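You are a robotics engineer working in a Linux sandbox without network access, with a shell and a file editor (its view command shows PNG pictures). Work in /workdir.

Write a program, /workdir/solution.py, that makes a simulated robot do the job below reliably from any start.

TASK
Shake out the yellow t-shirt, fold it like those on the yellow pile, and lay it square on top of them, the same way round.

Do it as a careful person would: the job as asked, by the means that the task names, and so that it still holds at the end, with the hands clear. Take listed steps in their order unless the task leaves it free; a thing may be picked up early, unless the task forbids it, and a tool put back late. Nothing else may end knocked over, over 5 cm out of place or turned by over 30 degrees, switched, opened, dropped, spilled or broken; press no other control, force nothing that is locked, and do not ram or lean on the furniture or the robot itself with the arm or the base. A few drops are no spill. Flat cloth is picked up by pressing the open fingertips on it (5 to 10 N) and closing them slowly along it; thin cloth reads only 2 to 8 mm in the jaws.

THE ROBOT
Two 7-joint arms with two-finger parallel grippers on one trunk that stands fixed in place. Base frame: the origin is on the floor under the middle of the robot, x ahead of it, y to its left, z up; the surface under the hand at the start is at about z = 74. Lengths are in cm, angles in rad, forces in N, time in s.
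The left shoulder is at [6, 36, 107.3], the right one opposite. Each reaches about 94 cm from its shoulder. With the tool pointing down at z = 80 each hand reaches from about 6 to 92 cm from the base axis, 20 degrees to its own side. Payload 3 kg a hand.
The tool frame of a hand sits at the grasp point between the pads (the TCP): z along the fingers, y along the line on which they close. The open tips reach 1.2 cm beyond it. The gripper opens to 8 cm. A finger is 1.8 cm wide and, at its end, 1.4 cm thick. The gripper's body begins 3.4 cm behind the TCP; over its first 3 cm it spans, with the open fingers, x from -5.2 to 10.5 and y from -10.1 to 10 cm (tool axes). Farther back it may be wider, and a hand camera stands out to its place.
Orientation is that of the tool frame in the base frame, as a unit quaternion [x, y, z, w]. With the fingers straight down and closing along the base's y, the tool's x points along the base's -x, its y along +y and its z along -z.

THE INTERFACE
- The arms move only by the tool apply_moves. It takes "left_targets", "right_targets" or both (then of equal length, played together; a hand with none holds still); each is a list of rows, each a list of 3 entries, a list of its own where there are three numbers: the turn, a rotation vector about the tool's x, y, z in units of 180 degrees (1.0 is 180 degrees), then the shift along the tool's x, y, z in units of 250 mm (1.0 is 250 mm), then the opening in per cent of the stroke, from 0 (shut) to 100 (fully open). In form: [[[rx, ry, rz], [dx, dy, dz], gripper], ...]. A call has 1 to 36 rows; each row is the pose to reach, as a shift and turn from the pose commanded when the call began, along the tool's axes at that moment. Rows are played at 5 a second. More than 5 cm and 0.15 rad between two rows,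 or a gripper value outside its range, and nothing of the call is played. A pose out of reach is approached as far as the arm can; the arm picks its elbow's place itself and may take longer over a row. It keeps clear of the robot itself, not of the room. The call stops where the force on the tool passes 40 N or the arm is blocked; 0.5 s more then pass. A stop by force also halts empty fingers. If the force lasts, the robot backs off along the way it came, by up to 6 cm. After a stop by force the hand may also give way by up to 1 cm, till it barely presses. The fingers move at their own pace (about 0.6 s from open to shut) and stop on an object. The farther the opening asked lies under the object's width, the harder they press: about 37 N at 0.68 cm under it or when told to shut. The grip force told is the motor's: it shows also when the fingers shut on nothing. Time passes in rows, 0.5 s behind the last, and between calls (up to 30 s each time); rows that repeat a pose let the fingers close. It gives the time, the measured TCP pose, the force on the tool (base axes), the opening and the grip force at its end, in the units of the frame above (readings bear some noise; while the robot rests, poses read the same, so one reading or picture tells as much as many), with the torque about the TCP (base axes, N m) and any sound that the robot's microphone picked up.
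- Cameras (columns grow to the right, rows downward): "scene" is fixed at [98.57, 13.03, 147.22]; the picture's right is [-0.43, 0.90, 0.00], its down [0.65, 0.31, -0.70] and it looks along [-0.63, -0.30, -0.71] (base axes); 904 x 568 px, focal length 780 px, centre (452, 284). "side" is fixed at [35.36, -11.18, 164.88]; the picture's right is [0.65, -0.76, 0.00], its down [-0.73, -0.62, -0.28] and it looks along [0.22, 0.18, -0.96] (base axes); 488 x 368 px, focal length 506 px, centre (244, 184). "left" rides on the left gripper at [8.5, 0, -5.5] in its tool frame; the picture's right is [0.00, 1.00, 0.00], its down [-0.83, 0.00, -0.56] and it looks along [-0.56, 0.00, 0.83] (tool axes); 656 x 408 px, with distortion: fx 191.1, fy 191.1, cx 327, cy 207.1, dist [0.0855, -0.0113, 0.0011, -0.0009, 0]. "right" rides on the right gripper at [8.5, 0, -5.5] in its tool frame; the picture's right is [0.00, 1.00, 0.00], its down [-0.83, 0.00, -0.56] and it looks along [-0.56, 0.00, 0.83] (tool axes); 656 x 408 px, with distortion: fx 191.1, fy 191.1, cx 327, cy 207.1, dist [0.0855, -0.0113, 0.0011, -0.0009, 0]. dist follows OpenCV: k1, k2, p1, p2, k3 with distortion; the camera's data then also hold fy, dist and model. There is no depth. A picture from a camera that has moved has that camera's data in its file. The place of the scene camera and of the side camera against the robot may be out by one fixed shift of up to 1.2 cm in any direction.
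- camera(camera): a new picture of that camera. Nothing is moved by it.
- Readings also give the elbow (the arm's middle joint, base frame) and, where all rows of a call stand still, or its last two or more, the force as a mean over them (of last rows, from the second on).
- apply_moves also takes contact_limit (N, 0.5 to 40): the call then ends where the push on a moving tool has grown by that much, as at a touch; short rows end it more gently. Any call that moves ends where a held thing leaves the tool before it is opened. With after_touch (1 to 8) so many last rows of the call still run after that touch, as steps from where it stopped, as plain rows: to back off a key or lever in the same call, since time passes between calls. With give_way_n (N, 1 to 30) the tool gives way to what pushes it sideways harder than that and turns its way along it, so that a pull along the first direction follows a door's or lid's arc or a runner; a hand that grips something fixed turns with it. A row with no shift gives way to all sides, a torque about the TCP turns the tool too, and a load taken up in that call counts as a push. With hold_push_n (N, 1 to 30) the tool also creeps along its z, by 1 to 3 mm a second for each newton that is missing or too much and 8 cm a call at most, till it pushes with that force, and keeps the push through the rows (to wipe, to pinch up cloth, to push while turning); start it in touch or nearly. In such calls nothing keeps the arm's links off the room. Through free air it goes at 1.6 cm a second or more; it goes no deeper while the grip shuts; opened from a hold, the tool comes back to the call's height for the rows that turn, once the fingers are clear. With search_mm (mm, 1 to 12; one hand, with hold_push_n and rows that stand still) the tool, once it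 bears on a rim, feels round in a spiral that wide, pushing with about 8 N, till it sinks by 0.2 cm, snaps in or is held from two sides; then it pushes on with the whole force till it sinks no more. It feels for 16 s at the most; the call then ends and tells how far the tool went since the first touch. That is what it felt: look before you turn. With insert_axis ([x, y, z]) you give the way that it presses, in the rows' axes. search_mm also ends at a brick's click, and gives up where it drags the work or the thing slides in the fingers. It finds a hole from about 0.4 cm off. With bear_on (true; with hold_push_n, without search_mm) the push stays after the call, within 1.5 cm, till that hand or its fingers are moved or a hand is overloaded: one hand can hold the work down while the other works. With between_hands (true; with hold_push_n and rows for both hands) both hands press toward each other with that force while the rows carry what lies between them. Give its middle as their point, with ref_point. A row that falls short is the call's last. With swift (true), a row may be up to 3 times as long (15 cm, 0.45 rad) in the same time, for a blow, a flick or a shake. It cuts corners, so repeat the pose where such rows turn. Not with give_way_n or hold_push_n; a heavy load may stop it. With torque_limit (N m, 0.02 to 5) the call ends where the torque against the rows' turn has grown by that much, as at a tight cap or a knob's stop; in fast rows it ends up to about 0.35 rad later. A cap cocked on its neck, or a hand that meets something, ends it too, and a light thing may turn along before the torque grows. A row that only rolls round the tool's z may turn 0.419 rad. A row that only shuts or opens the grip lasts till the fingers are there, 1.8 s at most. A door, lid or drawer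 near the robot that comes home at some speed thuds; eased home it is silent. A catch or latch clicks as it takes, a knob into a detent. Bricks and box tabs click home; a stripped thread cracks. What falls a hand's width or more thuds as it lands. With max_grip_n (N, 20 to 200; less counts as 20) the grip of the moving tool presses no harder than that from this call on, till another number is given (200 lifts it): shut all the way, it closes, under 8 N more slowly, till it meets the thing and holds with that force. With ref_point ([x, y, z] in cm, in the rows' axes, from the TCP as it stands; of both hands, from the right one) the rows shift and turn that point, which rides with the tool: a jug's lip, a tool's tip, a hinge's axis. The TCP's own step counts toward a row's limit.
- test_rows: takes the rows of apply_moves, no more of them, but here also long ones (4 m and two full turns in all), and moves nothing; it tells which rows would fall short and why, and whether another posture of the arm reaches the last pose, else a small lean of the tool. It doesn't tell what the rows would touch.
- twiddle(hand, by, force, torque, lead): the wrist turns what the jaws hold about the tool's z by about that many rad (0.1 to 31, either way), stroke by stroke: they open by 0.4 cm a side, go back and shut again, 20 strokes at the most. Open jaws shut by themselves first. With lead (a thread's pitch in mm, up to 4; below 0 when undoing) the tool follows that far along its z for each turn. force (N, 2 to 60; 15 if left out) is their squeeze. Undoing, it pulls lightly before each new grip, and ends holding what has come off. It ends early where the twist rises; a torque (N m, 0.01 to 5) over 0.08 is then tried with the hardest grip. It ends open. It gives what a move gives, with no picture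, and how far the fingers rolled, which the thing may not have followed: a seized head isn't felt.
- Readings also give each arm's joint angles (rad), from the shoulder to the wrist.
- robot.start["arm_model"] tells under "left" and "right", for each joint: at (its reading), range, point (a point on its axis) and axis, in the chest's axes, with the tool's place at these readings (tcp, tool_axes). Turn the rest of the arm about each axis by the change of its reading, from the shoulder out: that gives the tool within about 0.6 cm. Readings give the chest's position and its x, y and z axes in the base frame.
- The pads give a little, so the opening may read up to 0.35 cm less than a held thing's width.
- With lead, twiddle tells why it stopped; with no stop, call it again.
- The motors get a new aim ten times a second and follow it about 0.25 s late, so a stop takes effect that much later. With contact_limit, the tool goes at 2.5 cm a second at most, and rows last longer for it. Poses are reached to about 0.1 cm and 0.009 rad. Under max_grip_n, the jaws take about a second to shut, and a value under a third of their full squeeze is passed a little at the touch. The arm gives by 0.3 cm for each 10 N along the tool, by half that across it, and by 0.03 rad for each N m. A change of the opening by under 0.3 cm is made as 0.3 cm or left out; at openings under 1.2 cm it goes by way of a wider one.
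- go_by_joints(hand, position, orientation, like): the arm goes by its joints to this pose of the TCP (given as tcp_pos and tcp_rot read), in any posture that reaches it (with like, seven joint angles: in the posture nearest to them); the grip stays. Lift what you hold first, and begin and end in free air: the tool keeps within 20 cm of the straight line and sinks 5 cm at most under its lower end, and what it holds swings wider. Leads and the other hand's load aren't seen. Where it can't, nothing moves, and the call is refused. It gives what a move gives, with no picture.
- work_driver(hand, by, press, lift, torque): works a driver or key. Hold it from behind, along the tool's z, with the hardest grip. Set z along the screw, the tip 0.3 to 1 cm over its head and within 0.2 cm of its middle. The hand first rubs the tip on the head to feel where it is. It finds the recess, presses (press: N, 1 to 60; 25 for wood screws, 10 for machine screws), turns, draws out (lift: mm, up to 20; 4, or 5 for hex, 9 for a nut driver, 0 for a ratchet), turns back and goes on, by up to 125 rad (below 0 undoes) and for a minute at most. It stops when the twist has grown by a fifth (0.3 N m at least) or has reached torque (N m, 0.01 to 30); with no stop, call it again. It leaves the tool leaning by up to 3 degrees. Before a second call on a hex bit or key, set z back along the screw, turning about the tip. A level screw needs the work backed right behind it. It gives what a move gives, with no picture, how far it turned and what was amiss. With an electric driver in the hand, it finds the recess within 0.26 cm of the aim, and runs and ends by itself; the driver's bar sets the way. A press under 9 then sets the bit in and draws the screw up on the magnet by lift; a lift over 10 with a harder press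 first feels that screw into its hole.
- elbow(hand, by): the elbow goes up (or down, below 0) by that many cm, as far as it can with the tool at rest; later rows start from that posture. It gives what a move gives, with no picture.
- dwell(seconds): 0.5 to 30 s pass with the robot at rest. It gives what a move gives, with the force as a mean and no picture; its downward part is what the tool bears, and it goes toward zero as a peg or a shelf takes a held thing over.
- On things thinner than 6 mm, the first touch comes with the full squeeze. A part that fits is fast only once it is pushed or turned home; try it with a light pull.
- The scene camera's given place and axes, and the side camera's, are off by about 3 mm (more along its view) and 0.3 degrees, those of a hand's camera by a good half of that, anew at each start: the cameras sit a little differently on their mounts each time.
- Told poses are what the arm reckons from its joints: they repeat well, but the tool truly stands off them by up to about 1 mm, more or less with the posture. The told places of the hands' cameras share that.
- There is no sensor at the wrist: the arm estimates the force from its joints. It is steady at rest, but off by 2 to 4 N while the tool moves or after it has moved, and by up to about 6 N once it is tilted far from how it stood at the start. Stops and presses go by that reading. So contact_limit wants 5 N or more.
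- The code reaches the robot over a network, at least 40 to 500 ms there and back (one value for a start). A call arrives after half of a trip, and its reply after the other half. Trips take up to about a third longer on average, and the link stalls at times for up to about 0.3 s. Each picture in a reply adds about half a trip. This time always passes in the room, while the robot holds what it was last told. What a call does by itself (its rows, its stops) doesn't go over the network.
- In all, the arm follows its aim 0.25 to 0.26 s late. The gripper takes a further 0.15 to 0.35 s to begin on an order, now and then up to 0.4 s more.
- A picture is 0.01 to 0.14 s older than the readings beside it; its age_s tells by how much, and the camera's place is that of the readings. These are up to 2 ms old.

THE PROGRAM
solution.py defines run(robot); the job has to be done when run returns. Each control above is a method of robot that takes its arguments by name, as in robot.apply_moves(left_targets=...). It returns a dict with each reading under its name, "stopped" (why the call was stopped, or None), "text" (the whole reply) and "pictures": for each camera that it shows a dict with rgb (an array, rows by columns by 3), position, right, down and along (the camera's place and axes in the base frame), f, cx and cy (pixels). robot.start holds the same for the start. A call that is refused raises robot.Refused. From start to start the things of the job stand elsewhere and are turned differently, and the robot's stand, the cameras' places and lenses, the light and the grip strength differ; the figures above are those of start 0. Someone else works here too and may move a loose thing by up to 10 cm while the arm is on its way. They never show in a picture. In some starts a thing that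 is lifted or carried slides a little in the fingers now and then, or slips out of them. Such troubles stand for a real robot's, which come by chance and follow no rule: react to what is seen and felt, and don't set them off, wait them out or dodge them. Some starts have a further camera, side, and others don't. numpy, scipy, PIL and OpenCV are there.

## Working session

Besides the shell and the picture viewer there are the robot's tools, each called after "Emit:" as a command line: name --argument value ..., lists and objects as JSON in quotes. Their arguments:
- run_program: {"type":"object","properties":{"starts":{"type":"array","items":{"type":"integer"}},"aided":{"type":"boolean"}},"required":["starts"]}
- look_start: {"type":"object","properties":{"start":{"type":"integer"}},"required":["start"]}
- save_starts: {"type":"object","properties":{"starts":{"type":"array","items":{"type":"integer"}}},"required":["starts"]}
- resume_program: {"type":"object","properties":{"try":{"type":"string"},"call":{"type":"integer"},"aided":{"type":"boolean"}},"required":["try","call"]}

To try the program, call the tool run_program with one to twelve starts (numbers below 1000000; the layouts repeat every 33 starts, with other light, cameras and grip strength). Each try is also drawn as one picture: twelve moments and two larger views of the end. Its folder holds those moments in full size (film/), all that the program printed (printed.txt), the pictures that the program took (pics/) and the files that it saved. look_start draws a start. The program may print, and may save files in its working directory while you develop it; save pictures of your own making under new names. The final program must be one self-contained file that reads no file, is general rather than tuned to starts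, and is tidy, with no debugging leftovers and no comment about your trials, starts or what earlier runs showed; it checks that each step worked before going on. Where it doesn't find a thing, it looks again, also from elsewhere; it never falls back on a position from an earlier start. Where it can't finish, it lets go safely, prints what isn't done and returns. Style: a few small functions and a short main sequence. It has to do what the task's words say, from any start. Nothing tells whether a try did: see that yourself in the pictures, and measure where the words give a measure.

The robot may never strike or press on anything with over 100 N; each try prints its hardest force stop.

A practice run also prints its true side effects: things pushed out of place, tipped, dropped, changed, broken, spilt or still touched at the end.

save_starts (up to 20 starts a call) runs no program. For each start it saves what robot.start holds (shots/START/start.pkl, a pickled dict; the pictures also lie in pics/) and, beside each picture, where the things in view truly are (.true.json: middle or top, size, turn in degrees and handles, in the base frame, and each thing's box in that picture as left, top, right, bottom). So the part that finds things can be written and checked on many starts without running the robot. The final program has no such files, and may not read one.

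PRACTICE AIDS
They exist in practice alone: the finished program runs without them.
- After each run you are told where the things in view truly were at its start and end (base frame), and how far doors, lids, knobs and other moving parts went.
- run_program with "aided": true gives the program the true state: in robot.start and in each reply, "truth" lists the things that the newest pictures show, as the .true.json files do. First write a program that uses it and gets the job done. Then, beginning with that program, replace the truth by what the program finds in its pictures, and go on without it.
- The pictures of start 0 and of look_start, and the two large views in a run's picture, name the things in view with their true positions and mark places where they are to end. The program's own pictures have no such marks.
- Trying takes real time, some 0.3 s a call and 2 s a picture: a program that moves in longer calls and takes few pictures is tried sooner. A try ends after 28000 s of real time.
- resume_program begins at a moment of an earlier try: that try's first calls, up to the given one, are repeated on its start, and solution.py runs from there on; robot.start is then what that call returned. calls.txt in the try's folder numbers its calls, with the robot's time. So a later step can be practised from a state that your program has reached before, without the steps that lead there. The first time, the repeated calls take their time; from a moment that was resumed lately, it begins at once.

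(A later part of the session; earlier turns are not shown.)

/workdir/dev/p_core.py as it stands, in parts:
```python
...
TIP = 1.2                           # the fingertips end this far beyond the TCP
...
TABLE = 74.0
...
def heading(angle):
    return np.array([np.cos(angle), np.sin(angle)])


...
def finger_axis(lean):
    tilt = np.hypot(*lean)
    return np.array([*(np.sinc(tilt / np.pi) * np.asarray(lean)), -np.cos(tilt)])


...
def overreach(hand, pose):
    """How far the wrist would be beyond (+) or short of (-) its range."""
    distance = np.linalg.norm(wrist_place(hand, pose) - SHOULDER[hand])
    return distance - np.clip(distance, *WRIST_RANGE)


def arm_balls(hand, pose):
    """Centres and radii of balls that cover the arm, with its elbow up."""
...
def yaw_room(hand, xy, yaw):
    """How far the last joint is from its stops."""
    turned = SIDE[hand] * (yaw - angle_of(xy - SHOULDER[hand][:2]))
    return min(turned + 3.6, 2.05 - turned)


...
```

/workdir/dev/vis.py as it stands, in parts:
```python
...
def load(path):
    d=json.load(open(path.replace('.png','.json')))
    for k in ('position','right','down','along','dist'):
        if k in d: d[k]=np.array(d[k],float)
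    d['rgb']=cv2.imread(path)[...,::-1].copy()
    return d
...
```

View /workdir/viz/a.png

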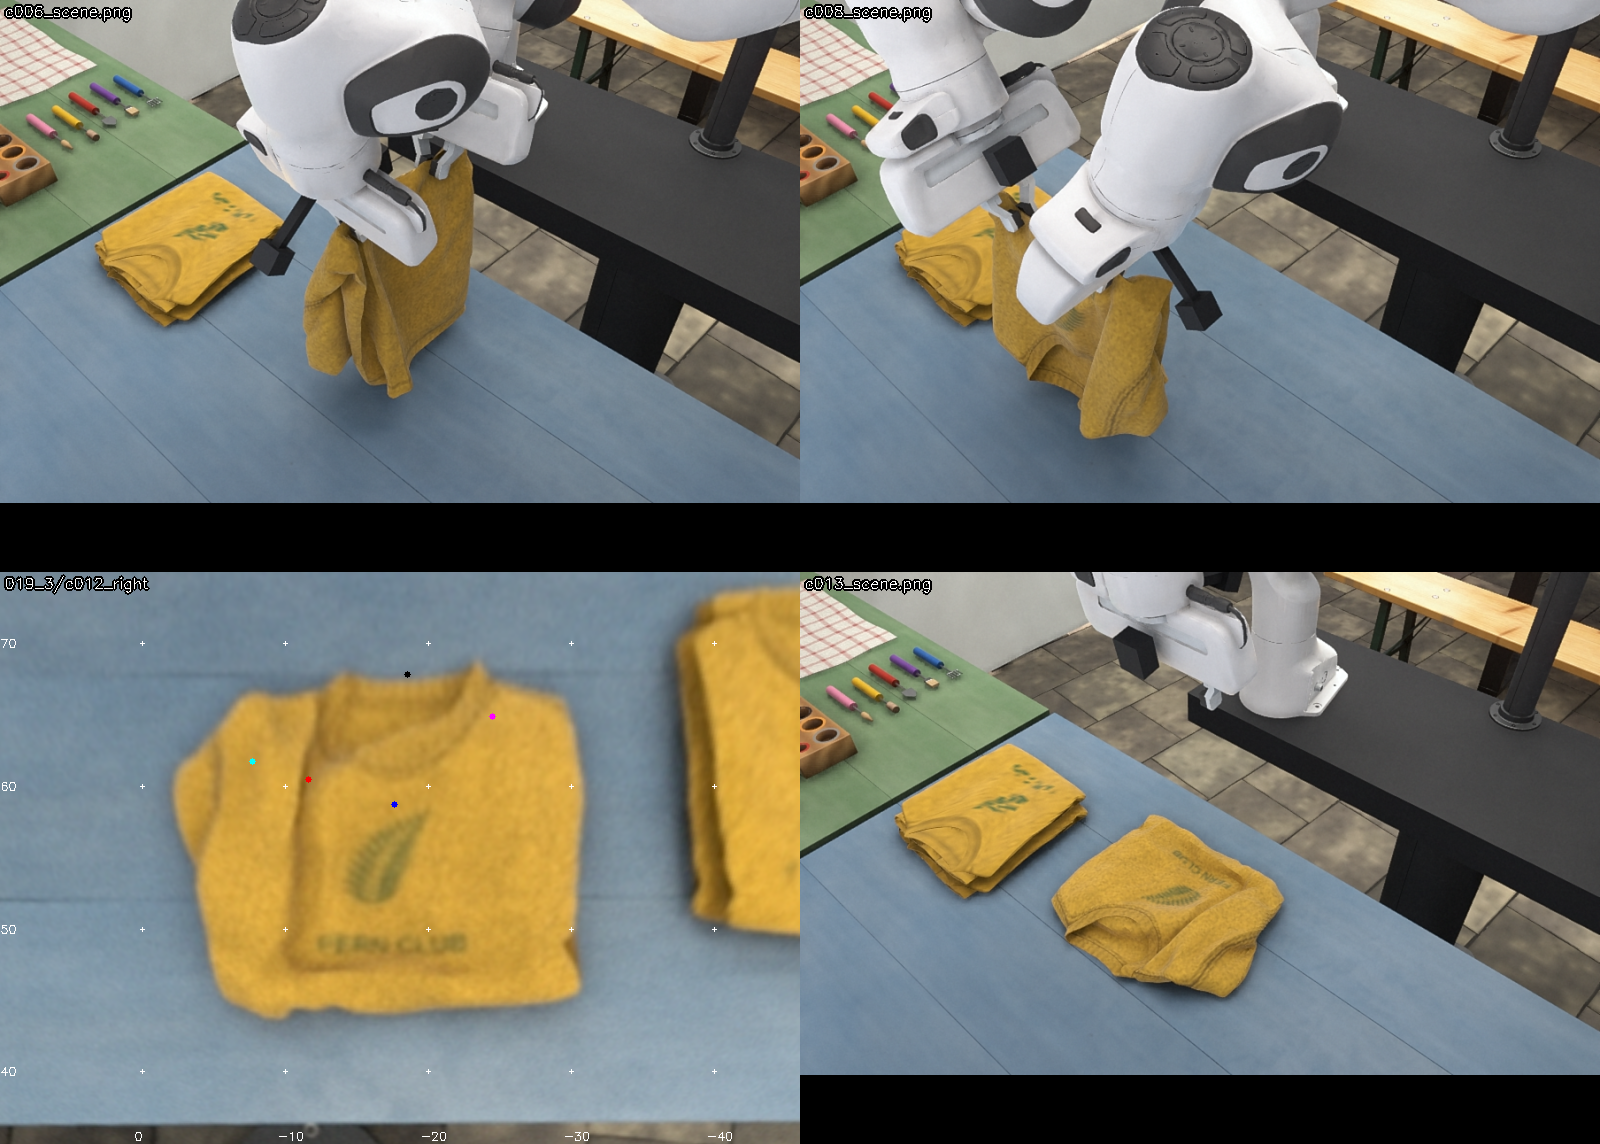

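```bash
cd /workdir; cat > /tmp/m1.py <<'EOF'
import os; os.makedirs('/tmp/w',exist_ok=True); os.chdir('/tmp/w')
exec(open('/workdir/dev/p_core.py').read())
def opts(hand,xy,ang):
    out=[]
    for yaw in ang+np.r_[np.pi*np.arange(-2,3)[:,None]+np.radians([0,20,-20])].ravel():
        if yaw_room(hand,xy,yaw)<0.15: continue
        for tilt in (0,0.2,0.36,-0.3,-0.6):
            lean=tilt*heading(yaw); pose=np.r_[np.r_[xy,TABLE]-TIP*finger_axis(lean),yaw,lean,0]
            if overreach(hand,pose)==0: out.append(arm_balls(hand,pose))
    return out
def best(c,ang,half=5.8):
    l=opts('left',c+half*heading(ang),ang); r=opts('right',c-half*heading(ang),ang)
    if not l or not r: return None
    L=np.array([b[0] for b in l]); R=np.array([b[0] for b in r]); rad=l[0][1]
    d=np.linalg.norm(L[:,None,:,None]-R[None,:,None,:],axis=-1)-rad[:,None]-rad[None]
    return d.min((2,3)).max()
for a in (0,15,30,45,90):
    print('line right->left at',a,'(0 = left far)')
    for x in (72,64,56,48,40,32):
        print(x,' '.join('  . ' if (b:=best(np.array([x,y],float),np.radians(a))) is None else f'{b:4.0f}' for y in range(32,-25,-8)))
    print('  ',' '.join(f'{y:4d}' for y in range(32,-25,-8)))
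EOF
time python3 /tmp/m1.py; grep -v "^right_\|^left_" runs/018_start0/printed.txt | head; python3 - <<'EOF'
import pickle
s=pickle.load(open('/workdir/shots/0/start.pkl','rb')); print(s['arm_model']['left'])
EOF
```

```text
line right->left at 0 (0 = left far)
72   .     0   -1   -0   -3   -6   .    . 
64   .     4    4    4    2   -0   -4   . 
56    4    4    4    4    4    5   -0   -2
48    4    4    4    5    5    6    6    1
40    4    4    4    5    6    6    5   -1
32    4    4    5    5    6    6   -1   -4
     32   24   16    8    0   -8  -16  -24
line right->left at 15 (0 = left far)
72   .     2    2   -0   -2   -3   .    . 
64    4    4    4    5    6    0   -1   . 
56    4    4    5    5    6    7    7   -1
48    4    4    5    6    6    7    8    8
40    4    5    5    6    7    7    6   -0
32    4    5    6    6    7    7   -1   -4
     32   24   16    8    0   -8  -16  -24
line right->left at 30 (0 = left far)
72   .     5    6    4   -1   -1   .    . 
64    4    5    6    7    7    8   -0   . 
56    5    5    6    7    7    8    8   -0
48    5    5    6    7    8    8    8    8
40    5    5    6    7    8    8    4   -0
32    5    6    7    8    8    4   -0   -4
     32   24   16    8    0   -8  -16  -24
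line right->left at 45 (0 = left far)
72   .     7    7    8    8   -0   .    . 
64    6    7    7    8    8    8    8   . 
56    6    7    7    8    8    8    8    8
48    6    7    7    8    8    8    8    8
40    6    7    8    8    8    8    6   -0
32    5    7    8    8    8    4   -0   -4
     32   24   16    8    0   -8  -16  -24
line right->left at 90 (0 = left far)
72   .    .     8    8    8    8    8   . 
64   .     8    8    8    8    8    8    8
56    8    8    8    8    8    8    8    8
48    8    8    8    8    8    8    8    8
40    8    8    8    8    8    8    8    8
32    4    4    4    8    8    8    4    4
     32   24   16    8    0   -8  -16  -24
{'at': [0.14416, 0.27332, 0.09739, 1.88391, -0.03176, 0.98594, 0.25639], 'range': [[-2.86234, 2.86234], [-1.72788, 1.72788], [-2.86234, 2.86234], [0.10472, 3.03687], [-2.86234, 2.86234], [-0.57596, 3.12414], [-3.64774, 2.07694]], 'point': [[6.0, 36.0, 0.0], [6.0, 36.0, 0.0], [14.44, 34.77, 30.43], [22.15, 32.84, 28.21], [57.6, 23.86, 13.88], [57.6, 23.86, 13.88], [66.11, 21.64, 3.18]], 'axis': [[0.0, 0.0, -1.0], [0.1437, 0.9896, 0.0], [-0.2672, 0.0388, -0.9629], [0.2357, 0.9715, -0.0263], [-0.8067, 0.2106, 0.5522], [0.2528, 0.9675, 0.0003], [0.0001, -0.0003, 1.0]], 'slides': [False, False, False, False, False, False, False], 'tcp': [66.11, 21.64, -6.82], 'tool_axes': [[-1.0, -0.0008, 0.0001], [-0.0008, 1.0, 0.0003], [-0.0001, 0.0003, -1.0]]}
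real	0m3.318s
user	0m3.221s
sys	0m0.133s
```

```bash
cd /workdir; for s in 0 7 17; do echo == $s; grep -E "^(tail|fit|SETB|spots)" runs/015_start$s/log.txt | cut -c1-230; done; BOX=34,40,0.15 python3 dev/tv.py viz/a.png 4 runs/015_start0/c030_right.png runs/015_start3/c030_right.png runs/015_start7/c030_right.png runs/015_start17/c030_right.png runs/015_start0/c040_right.png runs/015_start3/c040_right.png runs/015_start7/c040_right.png runs/015_start0/c052_right.png
```

```text
== 0
tail [47.57968565 -0.58585148] [-0.28984282 -0.95707426] length 43.316140258642314
tail [ 47.55009466 -10.62646524] [ 0.34995267 -0.93676738] length 53.35071874043237
fit [56.7, -6.5] 139.3 {'collar': (1.0, 1.0), 'shoulder': (1.0, 1.0), 'sleeve': (0.7, 1.0), 'cuff': (0.0, 0.9), 'armpit': (0.0, 0.8), 'side': (0.0, 0.7), 'hem': (0.0, 0.0)}
fit [41.0, -15.7] 88.0 {'collar': (0.1, 0.6), 'shoulder': (0.0, 1.0), 'sleeve': (0.0, 1.0), 'cuff': (0.0, 0.9), 'armpit': (0.0, 0.8), 'side': (0.0, 0.7), 'hem': (0.2, 0.0)}
spots {'right': array([ 52.10887608, -12.91509172]), 'left': array([53.38992358, 22.45726138])} [array([-11.02215135,   3.21808588]), array([-11.06841715,  38.6135984 ])]
== 7
tail [45.24317399 27.93824132] [-0.24658699 -0.96912066] length 44.76999643436688
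tail [54.28032373 23.4997701 ] [-0.01516186 -0.99988505] length 50.06521914202927
fit [24.6, 13.8] 53.8 {'collar': (0.0, 0.0), 'shoulder': (0.0, 0.3), 'sleeve': (0.0, 0.0), 'cuff': (0.0, 0.0), 'armpit': (0.0, 0.0), 'side': (0.2, 0.8), 'hem': (1.0, 0.7)}
fit [55.0, 16.0] 141.7 {'collar': (1.0, 1.0), 'shoulder': (1.0, 1.0), 'sleeve': (0.2, 1.0), 'cuff': (0.0, 1.0), 'armpit': (0.0, 1.0), 'side': (0.0, 0.6), 'hem': (0.0, 0.0)}
spots {'right': array([59.58077095, 25.78573492]), 'left': array([29.72124465, 53.97861961])} [array([-10.49029757,   2.44950562]), array([-14.11347094,  43.35552806])]
SETBACK the left hand holds nothing
== 17
tail [72.43439567  8.24892373] [ 0.03280216 -0.99946186] length 44.62183891559165
tail [63.46841391 -2.00024944] [ 0.01579305 -0.99987528] length 55.04121162133453
fit [76.3, 2.7] 138.4 {'collar': (0.6, 0.8), 'shoulder': (1.0, 1.0), 'sleeve': (0.2, 0.5), 'cuff': (0.0, 0.8), 'armpit': (0.0, 0.8), 'side': (0.0, 0.7), 'hem': (0.0, 0.0)}
SETBACK the cloth is out of reach
```

View /workdir/viz/a.png

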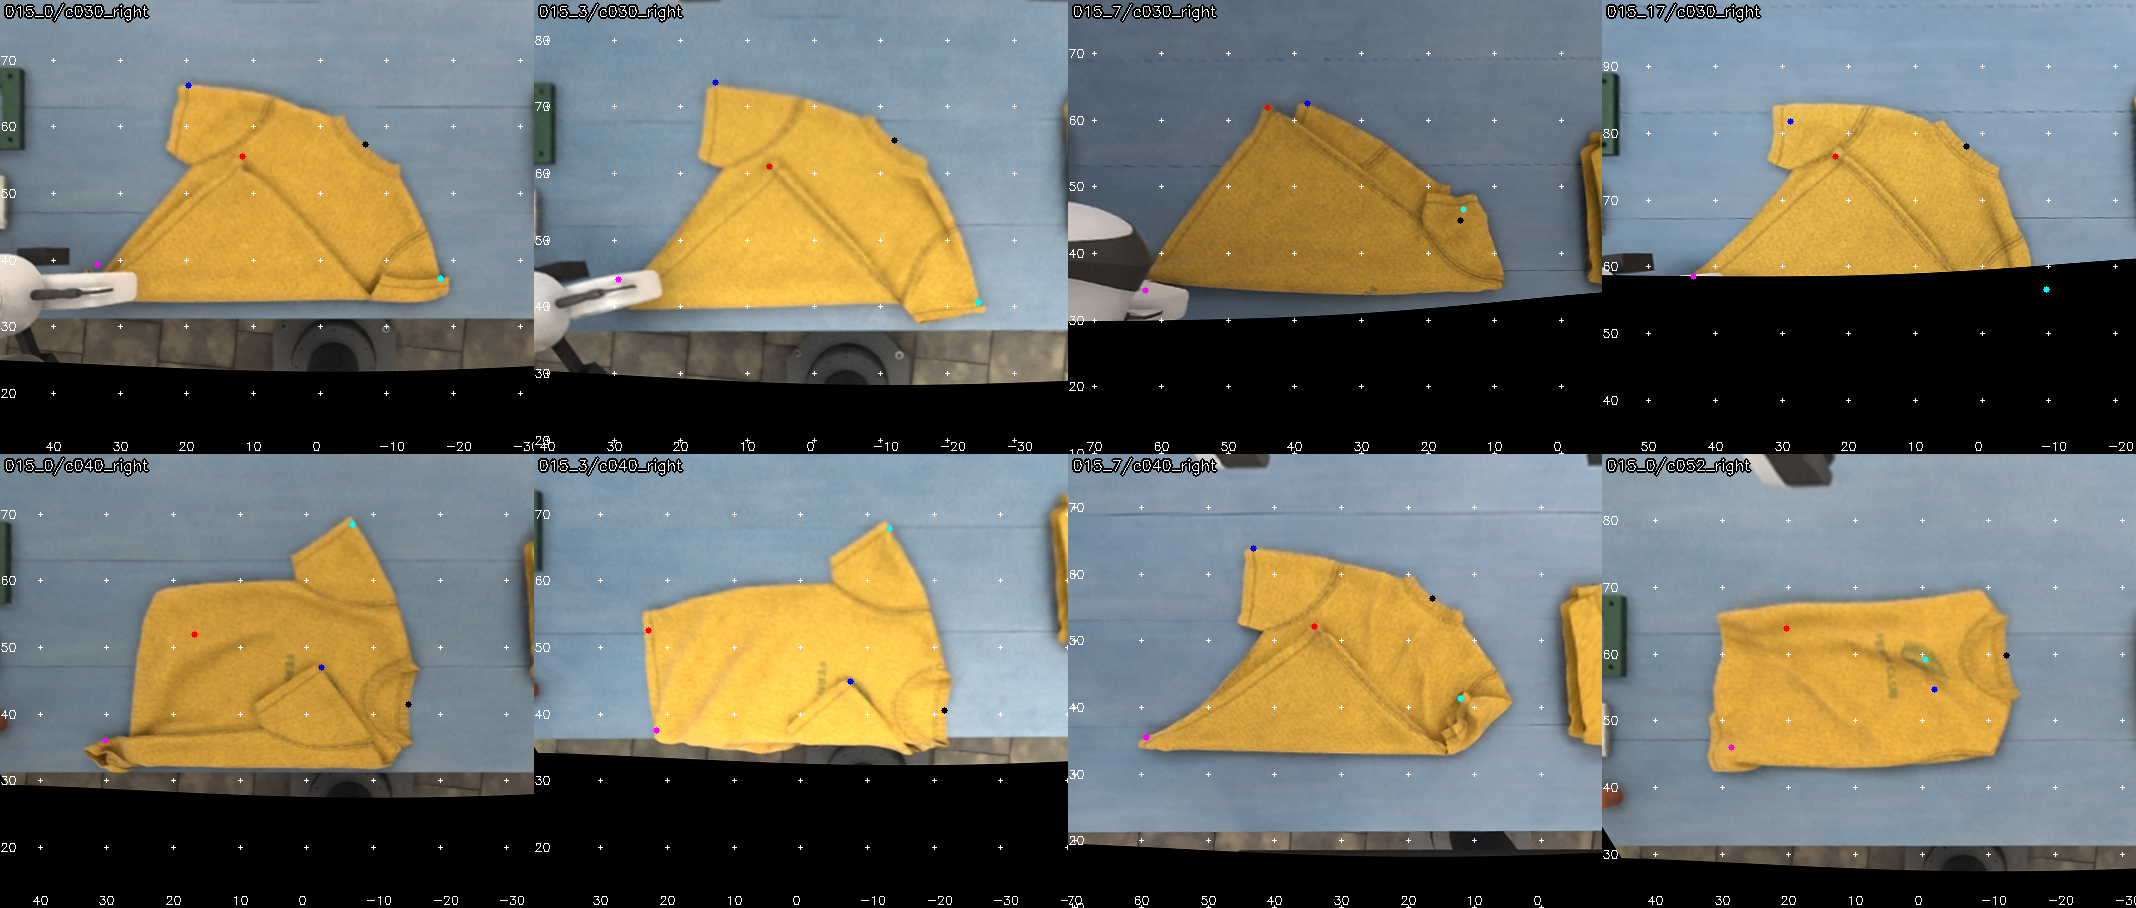

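```bash
cd /workdir; ls dev; wc -l dev/*.py; cat dev/p_core.py
```

```text
e1.py
e2.py
e3.py
e4.py
e5.py
e6.py
e7.py
e8.py
e9.py
e_base.py
e_fold.py
e_pair.py
f1.py
f2.py
f3.py
f4.py
f5.py
fake.py
last.sh
lib0.py
lib1.py
mk.sh
mont.py
p_core.py
p_core_old.py
p_end.py
p_fit.py
p_job.py
p_log.py
show.py
tops.py
tv.py
vis.py
   17 dev/e1.py
   37 dev/e2.py
   82 dev/e3.py
   13 dev/e4.py
   32 dev/e5.py
   24 dev/e6.py
   21 dev/e7.py
   20 dev/e8.py
   25 dev/e9.py
   39 dev/e_base.py
   49 dev/e_fold.py
   47 dev/e_pair.py
   20 dev/f1.py
   10 dev/f2.py
   62 dev/f3.py
   16 dev/f4.py
   31 dev/f5.py
   31 dev/fake.py
   82 dev/lib0.py
   33 dev/lib1.py
   21 dev/mont.py
  321 dev/p_core.py
  292 dev/p_core_old.py
   77 dev/p_end.py
   79 dev/p_fit.py
  140 dev/p_job.py
   18 dev/p_log.py
   17 dev/show.py
    8 dev/tops.py
   25 dev/tv.py
   31 dev/vis.py
 1720 total
import itertools

import cv2
import numpy as np
from scipy import ndimage, optimize
from scipy.spatial.transform import Rotation as Rot

# Lengths are in cm and angles in rad, in the base frame.
HANDS = ("left", "right")
SIDE = {"left": 1.0, "right": -1.0}
OTHER = {"left": "right", "right": "left"}
SHOULDER = {hand: np.array([6.0, 36.0 * SIDE[hand], 107.3]) for hand in HANDS}
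UPPER_ARM, FOREARM, WRIST_OFFSET, TOOL_LENGTH = 32.7, 39.3, 8.8, 20.7
WRIST_RANGE = (25.0, 70.0)          # usable distances of the wrist from the shoulder
TIP = 1.2                           # the fingertips end this far beyond the TCP
BODY_CORNERS = np.array([(-5.2, 0, -3.4), (10.5, 0, -3.4)] + [(x, y, -3.4) for x in (-3, 3) for y in (-10, 10)])
TABLE = 74.0
FINGERS_DOWN = Rot.from_quat([0, 1, 0, 0])
X, Y, Z, YAW, LEAN, GRIP = 0, 1, 2, 3, slice(4, 6), 6    # a hand's pose is one such vector


class Setback(Exception):
    """A step did not work; the shirt has to be looked at anew."""


def unit(v):
    v = np.asarray(v, float)
    return v / max(np.linalg.norm(v), 1e-9)


def heading(angle):
    return np.array([np.cos(angle), np.sin(angle)])


def angle_of(v):
    return float(np.arctan2(v[1], v[0]))


def across(v):
    return np.array([-v[1], v[0]])


def wrap(angle):
    return (angle + np.pi) % (2 * np.pi) - np.pi


# ---------------------------------------------------------------- the arms

def rotation(pose):
    """Fingers down, turned by the yaw, then swung toward the horizontal lean vector."""
    lean_x, lean_y = pose[LEAN]
    return Rot.from_rotvec([lean_y, -lean_x, 0]) * Rot.from_euler("z", pose[YAW]) * FINGERS_DOWN


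def finger_axis(lean):
    tilt = np.hypot(*lean)
    return np.array([*(np.sinc(tilt / np.pi) * np.asarray(lean)), -np.cos(tilt)])


def wrist_place(hand, pose):
    axis = finger_axis(pose[LEAN])
    flange = pose[:3] - TOOL_LENGTH * axis
    back = SHOULDER[hand] - flange
    return flange + WRIST_OFFSET * unit(back - (back @ axis) * axis)


def overreach(hand, pose):
    """How far the wrist would be beyond (+) or short of (-) its range."""
    distance = np.linalg.norm(wrist_place(hand, pose) - SHOULDER[hand])
    return distance - np.clip(distance, *WRIST_RANGE)


def arm_balls(hand, pose):
    """Centres and radii of balls that cover the arm, with its elbow up."""
    shoulder, wrist = SHOULDER[hand], wrist_place(hand, pose)
    span = min(np.linalg.norm(wrist - shoulder), UPPER_ARM + FOREARM - 0.1)
    out = unit(wrist - shoulder)
    along = (span ** 2 + UPPER_ARM ** 2 - FOREARM ** 2) / (2 * span)
    elbow = shoulder + along * out + np.sqrt(max(UPPER_ARM ** 2 - along ** 2, 0)) * unit([0, 0, 1] - out[2] * out)
    tool = [(0, 0, -1, 2), (0, -7, -7, 4), (0, 7, -7, 4), (0, 0, -7, 4.5), (8.5, 0, -5.5, 3),
            (0, 0, -13, 6.5), (0, 0, -20, 6), (0, 0, -25, 5)]
    tool = np.array(tool, float)
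    centres = np.vstack([pose[:3] + rotation(pose).apply(tool[:, :3]), np.linspace(wrist, elbow, 6)])
    return centres, np.r_[tool[:, 3], np.full(6, 9.0)]


def gaps_between(left, right):
    return np.linalg.norm(left[0][:, None] - right[0][None], axis=2) - left[1][:, None] - right[1][None]


def clearance(poses):
    return gaps_between(*(arm_balls(hand, poses[hand]) for hand in HANDS)).min()


def headroom(pose):
    """The height of the gripper body's lowest corner over the table."""
    return pose[Z] + rotation(pose).apply(BODY_CORNERS)[:, Z].min() - TABLE


def eased(goals, others):
    """The goals, leant as little as it takes to reach them, clear of the table and of the other arm."""
    def leant(change):
        return {h: goals[h] + np.r_[0, 0, 0, 0, d, 0] for h, d in zip(goals, change.reshape(-1, 2))}

    def strains(change):
        poses = leant(change)
        gaps = gaps_between(*(arm_balls(h, poses.get(h, others[h])) for h in HANDS))
        return np.r_[1.5 * change, np.linalg.norm(np.minimum(gaps - 4, 0)), [2 * overreach(h, p) for h, p in poses.items()],
                     [3 * min(headroom(p) - 1, 0) for p in poses.values()]]

    none = np.zeros(2 * len(goals))
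    return leant(optimize.least_squares(strains, none, max_nfev=25, xtol=0.01).x) if strains(none).any() else goals


def yaw_room(hand, xy, yaw):
    """How far the last joint is from its stops."""
    turned = SIDE[hand] * (yaw - angle_of(xy - SHOULDER[hand][:2]))
    return min(turned + 3.6, 2.05 - turned)


def to(xy=None, z=None, yaw=None, lean=None, grip=None):
    """A way point; what is left out stays as it was."""
    parts = [(xy, 2), (z, 1), (yaw, 1), (lean, 2), (grip, 1)]
    return np.concatenate([np.full(n, np.nan) if v is None else np.reshape(v, n) for v, n in parts]).astype(float)


class Arms:
    """Moves both hands through way points and keeps track of what they were told and hold."""

    def __init__(self, robot):
        self.robot, self.reply = robot, robot.start
        self.pose = {hand: np.r_[np.zeros(6), 100 * self.opening(hand) / 8].clip(0, 100) for hand in HANDS}
        self.holding = set()
        for hand in HANDS:  #DEV
            if self.reply[hand + "_finger_force"] > 10: self.holding.add(hand); self.pose[hand][GRIP] = 0  #DEV
        for hand in HANDS:
            self.pose[hand][YAW] = -0.8 * SIDE[hand] + angle_of(self.place(hand) - SHOULDER[hand])
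            self.read_pose(hand)

    def place(self, hand):
        return np.array(self.reply[hand + "_tcp_pos"], float)

    def opening(self, hand):
        return self.reply[hand + "_opening"]

    def read_pose(self, hand):
        pose, turn = self.pose[hand], Rot.from_quat(self.reply[hand + "_tcp_rot"])
        axis = turn.apply([0, 0, 1.0])
        pose[:3], pose[LEAN] = self.place(hand), unit(axis[:2]) * np.arccos(np.clip(-axis[2], -1, 1))
        pose[YAW] -= (rotation(pose).inv() * turn).as_rotvec()[2]

    def path(self, ways, step, turn):
        """Rows for all hands through their way points, each within the step and the turn."""
        rows, now = [], {hand: self.pose[hand] for hand in ways}
        last = dict(now)
        for i in range(max(map(len, ways.values()))):
            goal = {hand: np.where(np.isnan(way[i]), now[hand], way[i]) if i < len(way) else now[hand]
                    for hand, way in ways.items()}
            size = lambda a, b: max(max(np.linalg.norm((a[h] - b[h])[:3]) / step,
                                        (rotation(a[h]).inv() * rotation(b[h])).magnitude() / turn) for h in ways)
            count = int(np.ceil(max(size(now, goal), *[abs((goal[h] - now[h])[YAW]) / turn for h in ways], 1) - 1e-6))
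            for k in range(1, count + 1):
                row = eased({h: now[h] + (goal[h] - now[h]) * k / count for h in ways}, self.pose)
                parts = int(np.ceil(max(size(last, row) / 1.02, 1)))
                rows += [{h: last[h] + (row[h] - last[h]) * j / parts for h in ways} for j in range(1, parts + 1)]
                last = row
            now = goal
        return rows

    def play(self, rows, **options):
        targets = {}
        for hand in rows[0]:
            back = rotation(self.pose[hand]).inv()
            targets[hand + "_targets"] = [[((back * rotation(row[hand])).as_rotvec() / np.pi).tolist(),
                                           (back.apply((row[hand] - self.pose[hand])[:3]) / 25).tolist(),
                                           float(np.clip(row[hand][GRIP], 0, 100))] for row in rows]
        self.reply = self.robot.apply_moves(**targets, **options)
        for hand in rows[0]:
            self.pose[hand] = rows[-1][hand].copy()
            if self.reply["stopped"] or "hold_push_n" in options or self.miss(hand, rows[-1]) > 1.5:
                self.read_pose(hand)
        log_move(self, rows, options)  #DEV
        return self.reply["stopped"]

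    def least_gap(self, rows):
        return min(clearance({**self.pose, **row}) for row in rows)

    def miss(self, hand, row):
        return np.linalg.norm(self.place(hand) - row[hand][:3])

    def move(self, ways, speed=24.0, **options):
        """Plays the way points at that many cm a second and checks that all went well."""
        if speed > 24:
            options["swift"] = True
        rows = self.path(ways, speed / 5, 0.42 if speed > 24 else 0.14)
        gap = self.least_gap(rows)
        if gap < min(1.0, clearance(self.pose) - 0.5):
            raise Setback(f"the arms would come too close ({gap:.1f})")
        for first in range(0, len(rows), 36):
            stopped = self.play(rows[first:first + 36], **options)
            if stopped:
                raise Setback(stopped)
        for hand in ways:
            if self.miss(hand, rows[-1]) > 3:
                raise Setback(f"the {hand} hand fell short")
        for hand in self.holding:
            if self.opening(hand) < 0.05:
                raise Setback(f"the {hand} hand holds nothing")

    def picture(self, camera):
        reply = self.robot.camera(camera=camera)
        log_look(self, camera, reply)  #DEV
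        return reply["pictures"][camera]


def grip_options(hand, xy, jaws, z, turn):
    """Costs and poses of the pinches at xy with both tips level, after which the wrist can turn by that much."""
    options = []
    for off in np.radians([0, 20, -20, 40, -40, 65, -65, 90]):
        for yaw in wrap(angle_of(jaws) - np.pi / 2 + off) + np.pi * np.arange(-2, 3):
            if min(yaw_room(hand, xy, yaw), yaw_room(hand, xy, yaw + turn) - 0.3) < 0.15:
                continue
            for tilt in (0, -0.15, 0.15, -0.3, 0.3, -0.45, -0.6):
                lean = tilt * heading(yaw)
                pose = np.r_[np.r_[xy, z] - TIP * finger_axis(lean), yaw, lean, 0]
                if overreach(hand, pose) == 0:
                    options.append((2 * abs(off) + 1.5 * abs(tilt) + 0.05 * abs(yaw), pose))
    return sorted(options, key=lambda option: option[0])


def plan_pinch(arms, spots, jaws, z=TABLE, turn=0.0):
    """The best poses for pinches at these spots, with the jaws closing about along that direction."""
    jaws = jaws if isinstance(jaws, dict) else dict.fromkeys(spots, jaws)
    options = [grip_options(h, spots[h], jaws[h], z, turn) if h in spots else [(0, arms.pose[h])] for h in HANDS]
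    lefts, rights = ([(cost, pose, arm_balls(h, pose)) for cost, pose in some] for h, some in zip(HANDS, options))
    best, poses = np.inf, None
    for left, right in itertools.product(lefts, rights):
        if left[0] + right[0] < best:
            gap = gaps_between(left[2], right[2]).min()
            cost = left[0] + right[0] + 0.3 * max(8 - gap, 0)
            if gap > 2 and cost < best:
                best, poses = cost, {"left": left[1], "right": right[1]}
    if poses is None:
        raise Setback("the cloth is out of reach")
    return {h: poses[h] for h in spots}


def pinch(arms, poses, width=55, height=0.8, push=7):
    """Presses the open fingertips on the cloth and shuts them slowly."""
    above = {h: pose + [0, 0, 9, 0, 0, 0, width] for h, pose in poses.items()}
    way = {h: [pose] for h, pose in above.items()}
    if arms.least_gap(arms.path(way, 10, 0.42)) < 2:
        way = {h: [pose + [0, 15 * SIDE[h], 6, 0, 0, 0, 0], pose] for h, pose in above.items()}
    arms.move(way, speed=50 if not arms.holding & set(poses) else 24)
    arms.move({h: [to(z=poses[h][Z] + height + 1.5), to(z=poses[h][Z] + height)] for h in poses})
    grips = [width] * 6 + list(np.linspace(width, 0, 6)[1:])
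    stopped = arms.play([{h: np.r_[arms.pose[h][:GRIP], g] for h in poses} for g in grips], hold_push_n=push)
    if stopped:
        arms.play([{h: np.r_[arms.pose[h][:GRIP], 0] for h in poses}])
    arms.holding |= set(poses)


def let_go(arms, hands, rise=8, width=45):
    arms.holding -= set(hands)
    arms.move({h: [to(grip=width), to(z=arms.pose[h][Z] + rise)] for h in hands})


# ---------------------------------------------------------------- seeing

CELL = 0.25                         # the table is mapped in cells of this size
MAP_ORIGIN, MAP_SHAPE = np.array([10.0, -80.0]), (460, 720)


def to_cell(xy):
    return np.round((np.asarray(xy) - MAP_ORIGIN) / CELL).astype(int)


def places(mask):
    return np.argwhere(mask) * CELL + MAP_ORIGIN


GRID = places(np.ones(MAP_SHAPE, bool)).reshape(*MAP_SHAPE, 2)


def project(picture, points):
    """Pixel columns and rows of points; far outside the picture for those out of view."""
    rays = points - picture["position"]
    depth = np.maximum(rays @ picture["along"], 1e-3)
    x, y = rays @ picture["right"] / depth, rays @ picture["down"] / depth
    r2 = x * x + y * y
    k1, k2, p1, p2, k3 = picture.get("dist", np.zeros(5))
    gain = 1 + k1 * r2 + k2 * r2 ** 2 + k3 * r2 ** 3
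    x, y = x * gain + 2 * p1 * x * y + p2 * (r2 + 2 * x * x), y * gain + p1 * (r2 + 2 * y * y) + 2 * p2 * x * y
    u, v = picture["f"] * x + picture["cx"], picture.get("fy", picture["f"]) * y + picture["cy"]
    return np.where(r2 < 4, u, -99).astype(np.float32), np.where(r2 < 4, v, -99).astype(np.float32)


def top_view(picture, z=TABLE + 0.3):
    """The picture as a map of the level plane at that height; black where nothing is seen."""
    u, v = project(picture, np.dstack([GRID, np.full(MAP_SHAPE, z)]))
    return cv2.remap(picture["rgb"], u, v, cv2.INTER_LINEAR).astype(np.float32)


def yellow(view):
    red, green, blue = np.moveaxis(view, -1, 0)
    return (red - blue > 0.3 * (red + blue) + 4) & (green > 0.55 * red) & (green < 0.95 * red)


def blobs(mask, least):
    """The connected parts of the mask with at least that area, holes filled, the largest first."""
    labels, count = ndimage.label(ndimage.binary_opening(mask, iterations=1))
    areas = np.bincount(labels.ravel())[1:] * CELL ** 2
    return [ndimage.binary_fill_holes(labels == i + 1) for i in np.argsort(-areas) if areas[i] >= least]


def tip_toward(points, direction, inset=2.0):
    """A spot just inside the cloth's farthest tip in that direction, and the way the tip points."""
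    end = points[np.argmax(points @ direction)]
    near = points[np.linalg.norm(points - end, axis=1) < 4.5]
    axis = unit(end - near.mean(0))
    return end - inset * axis, axis
```

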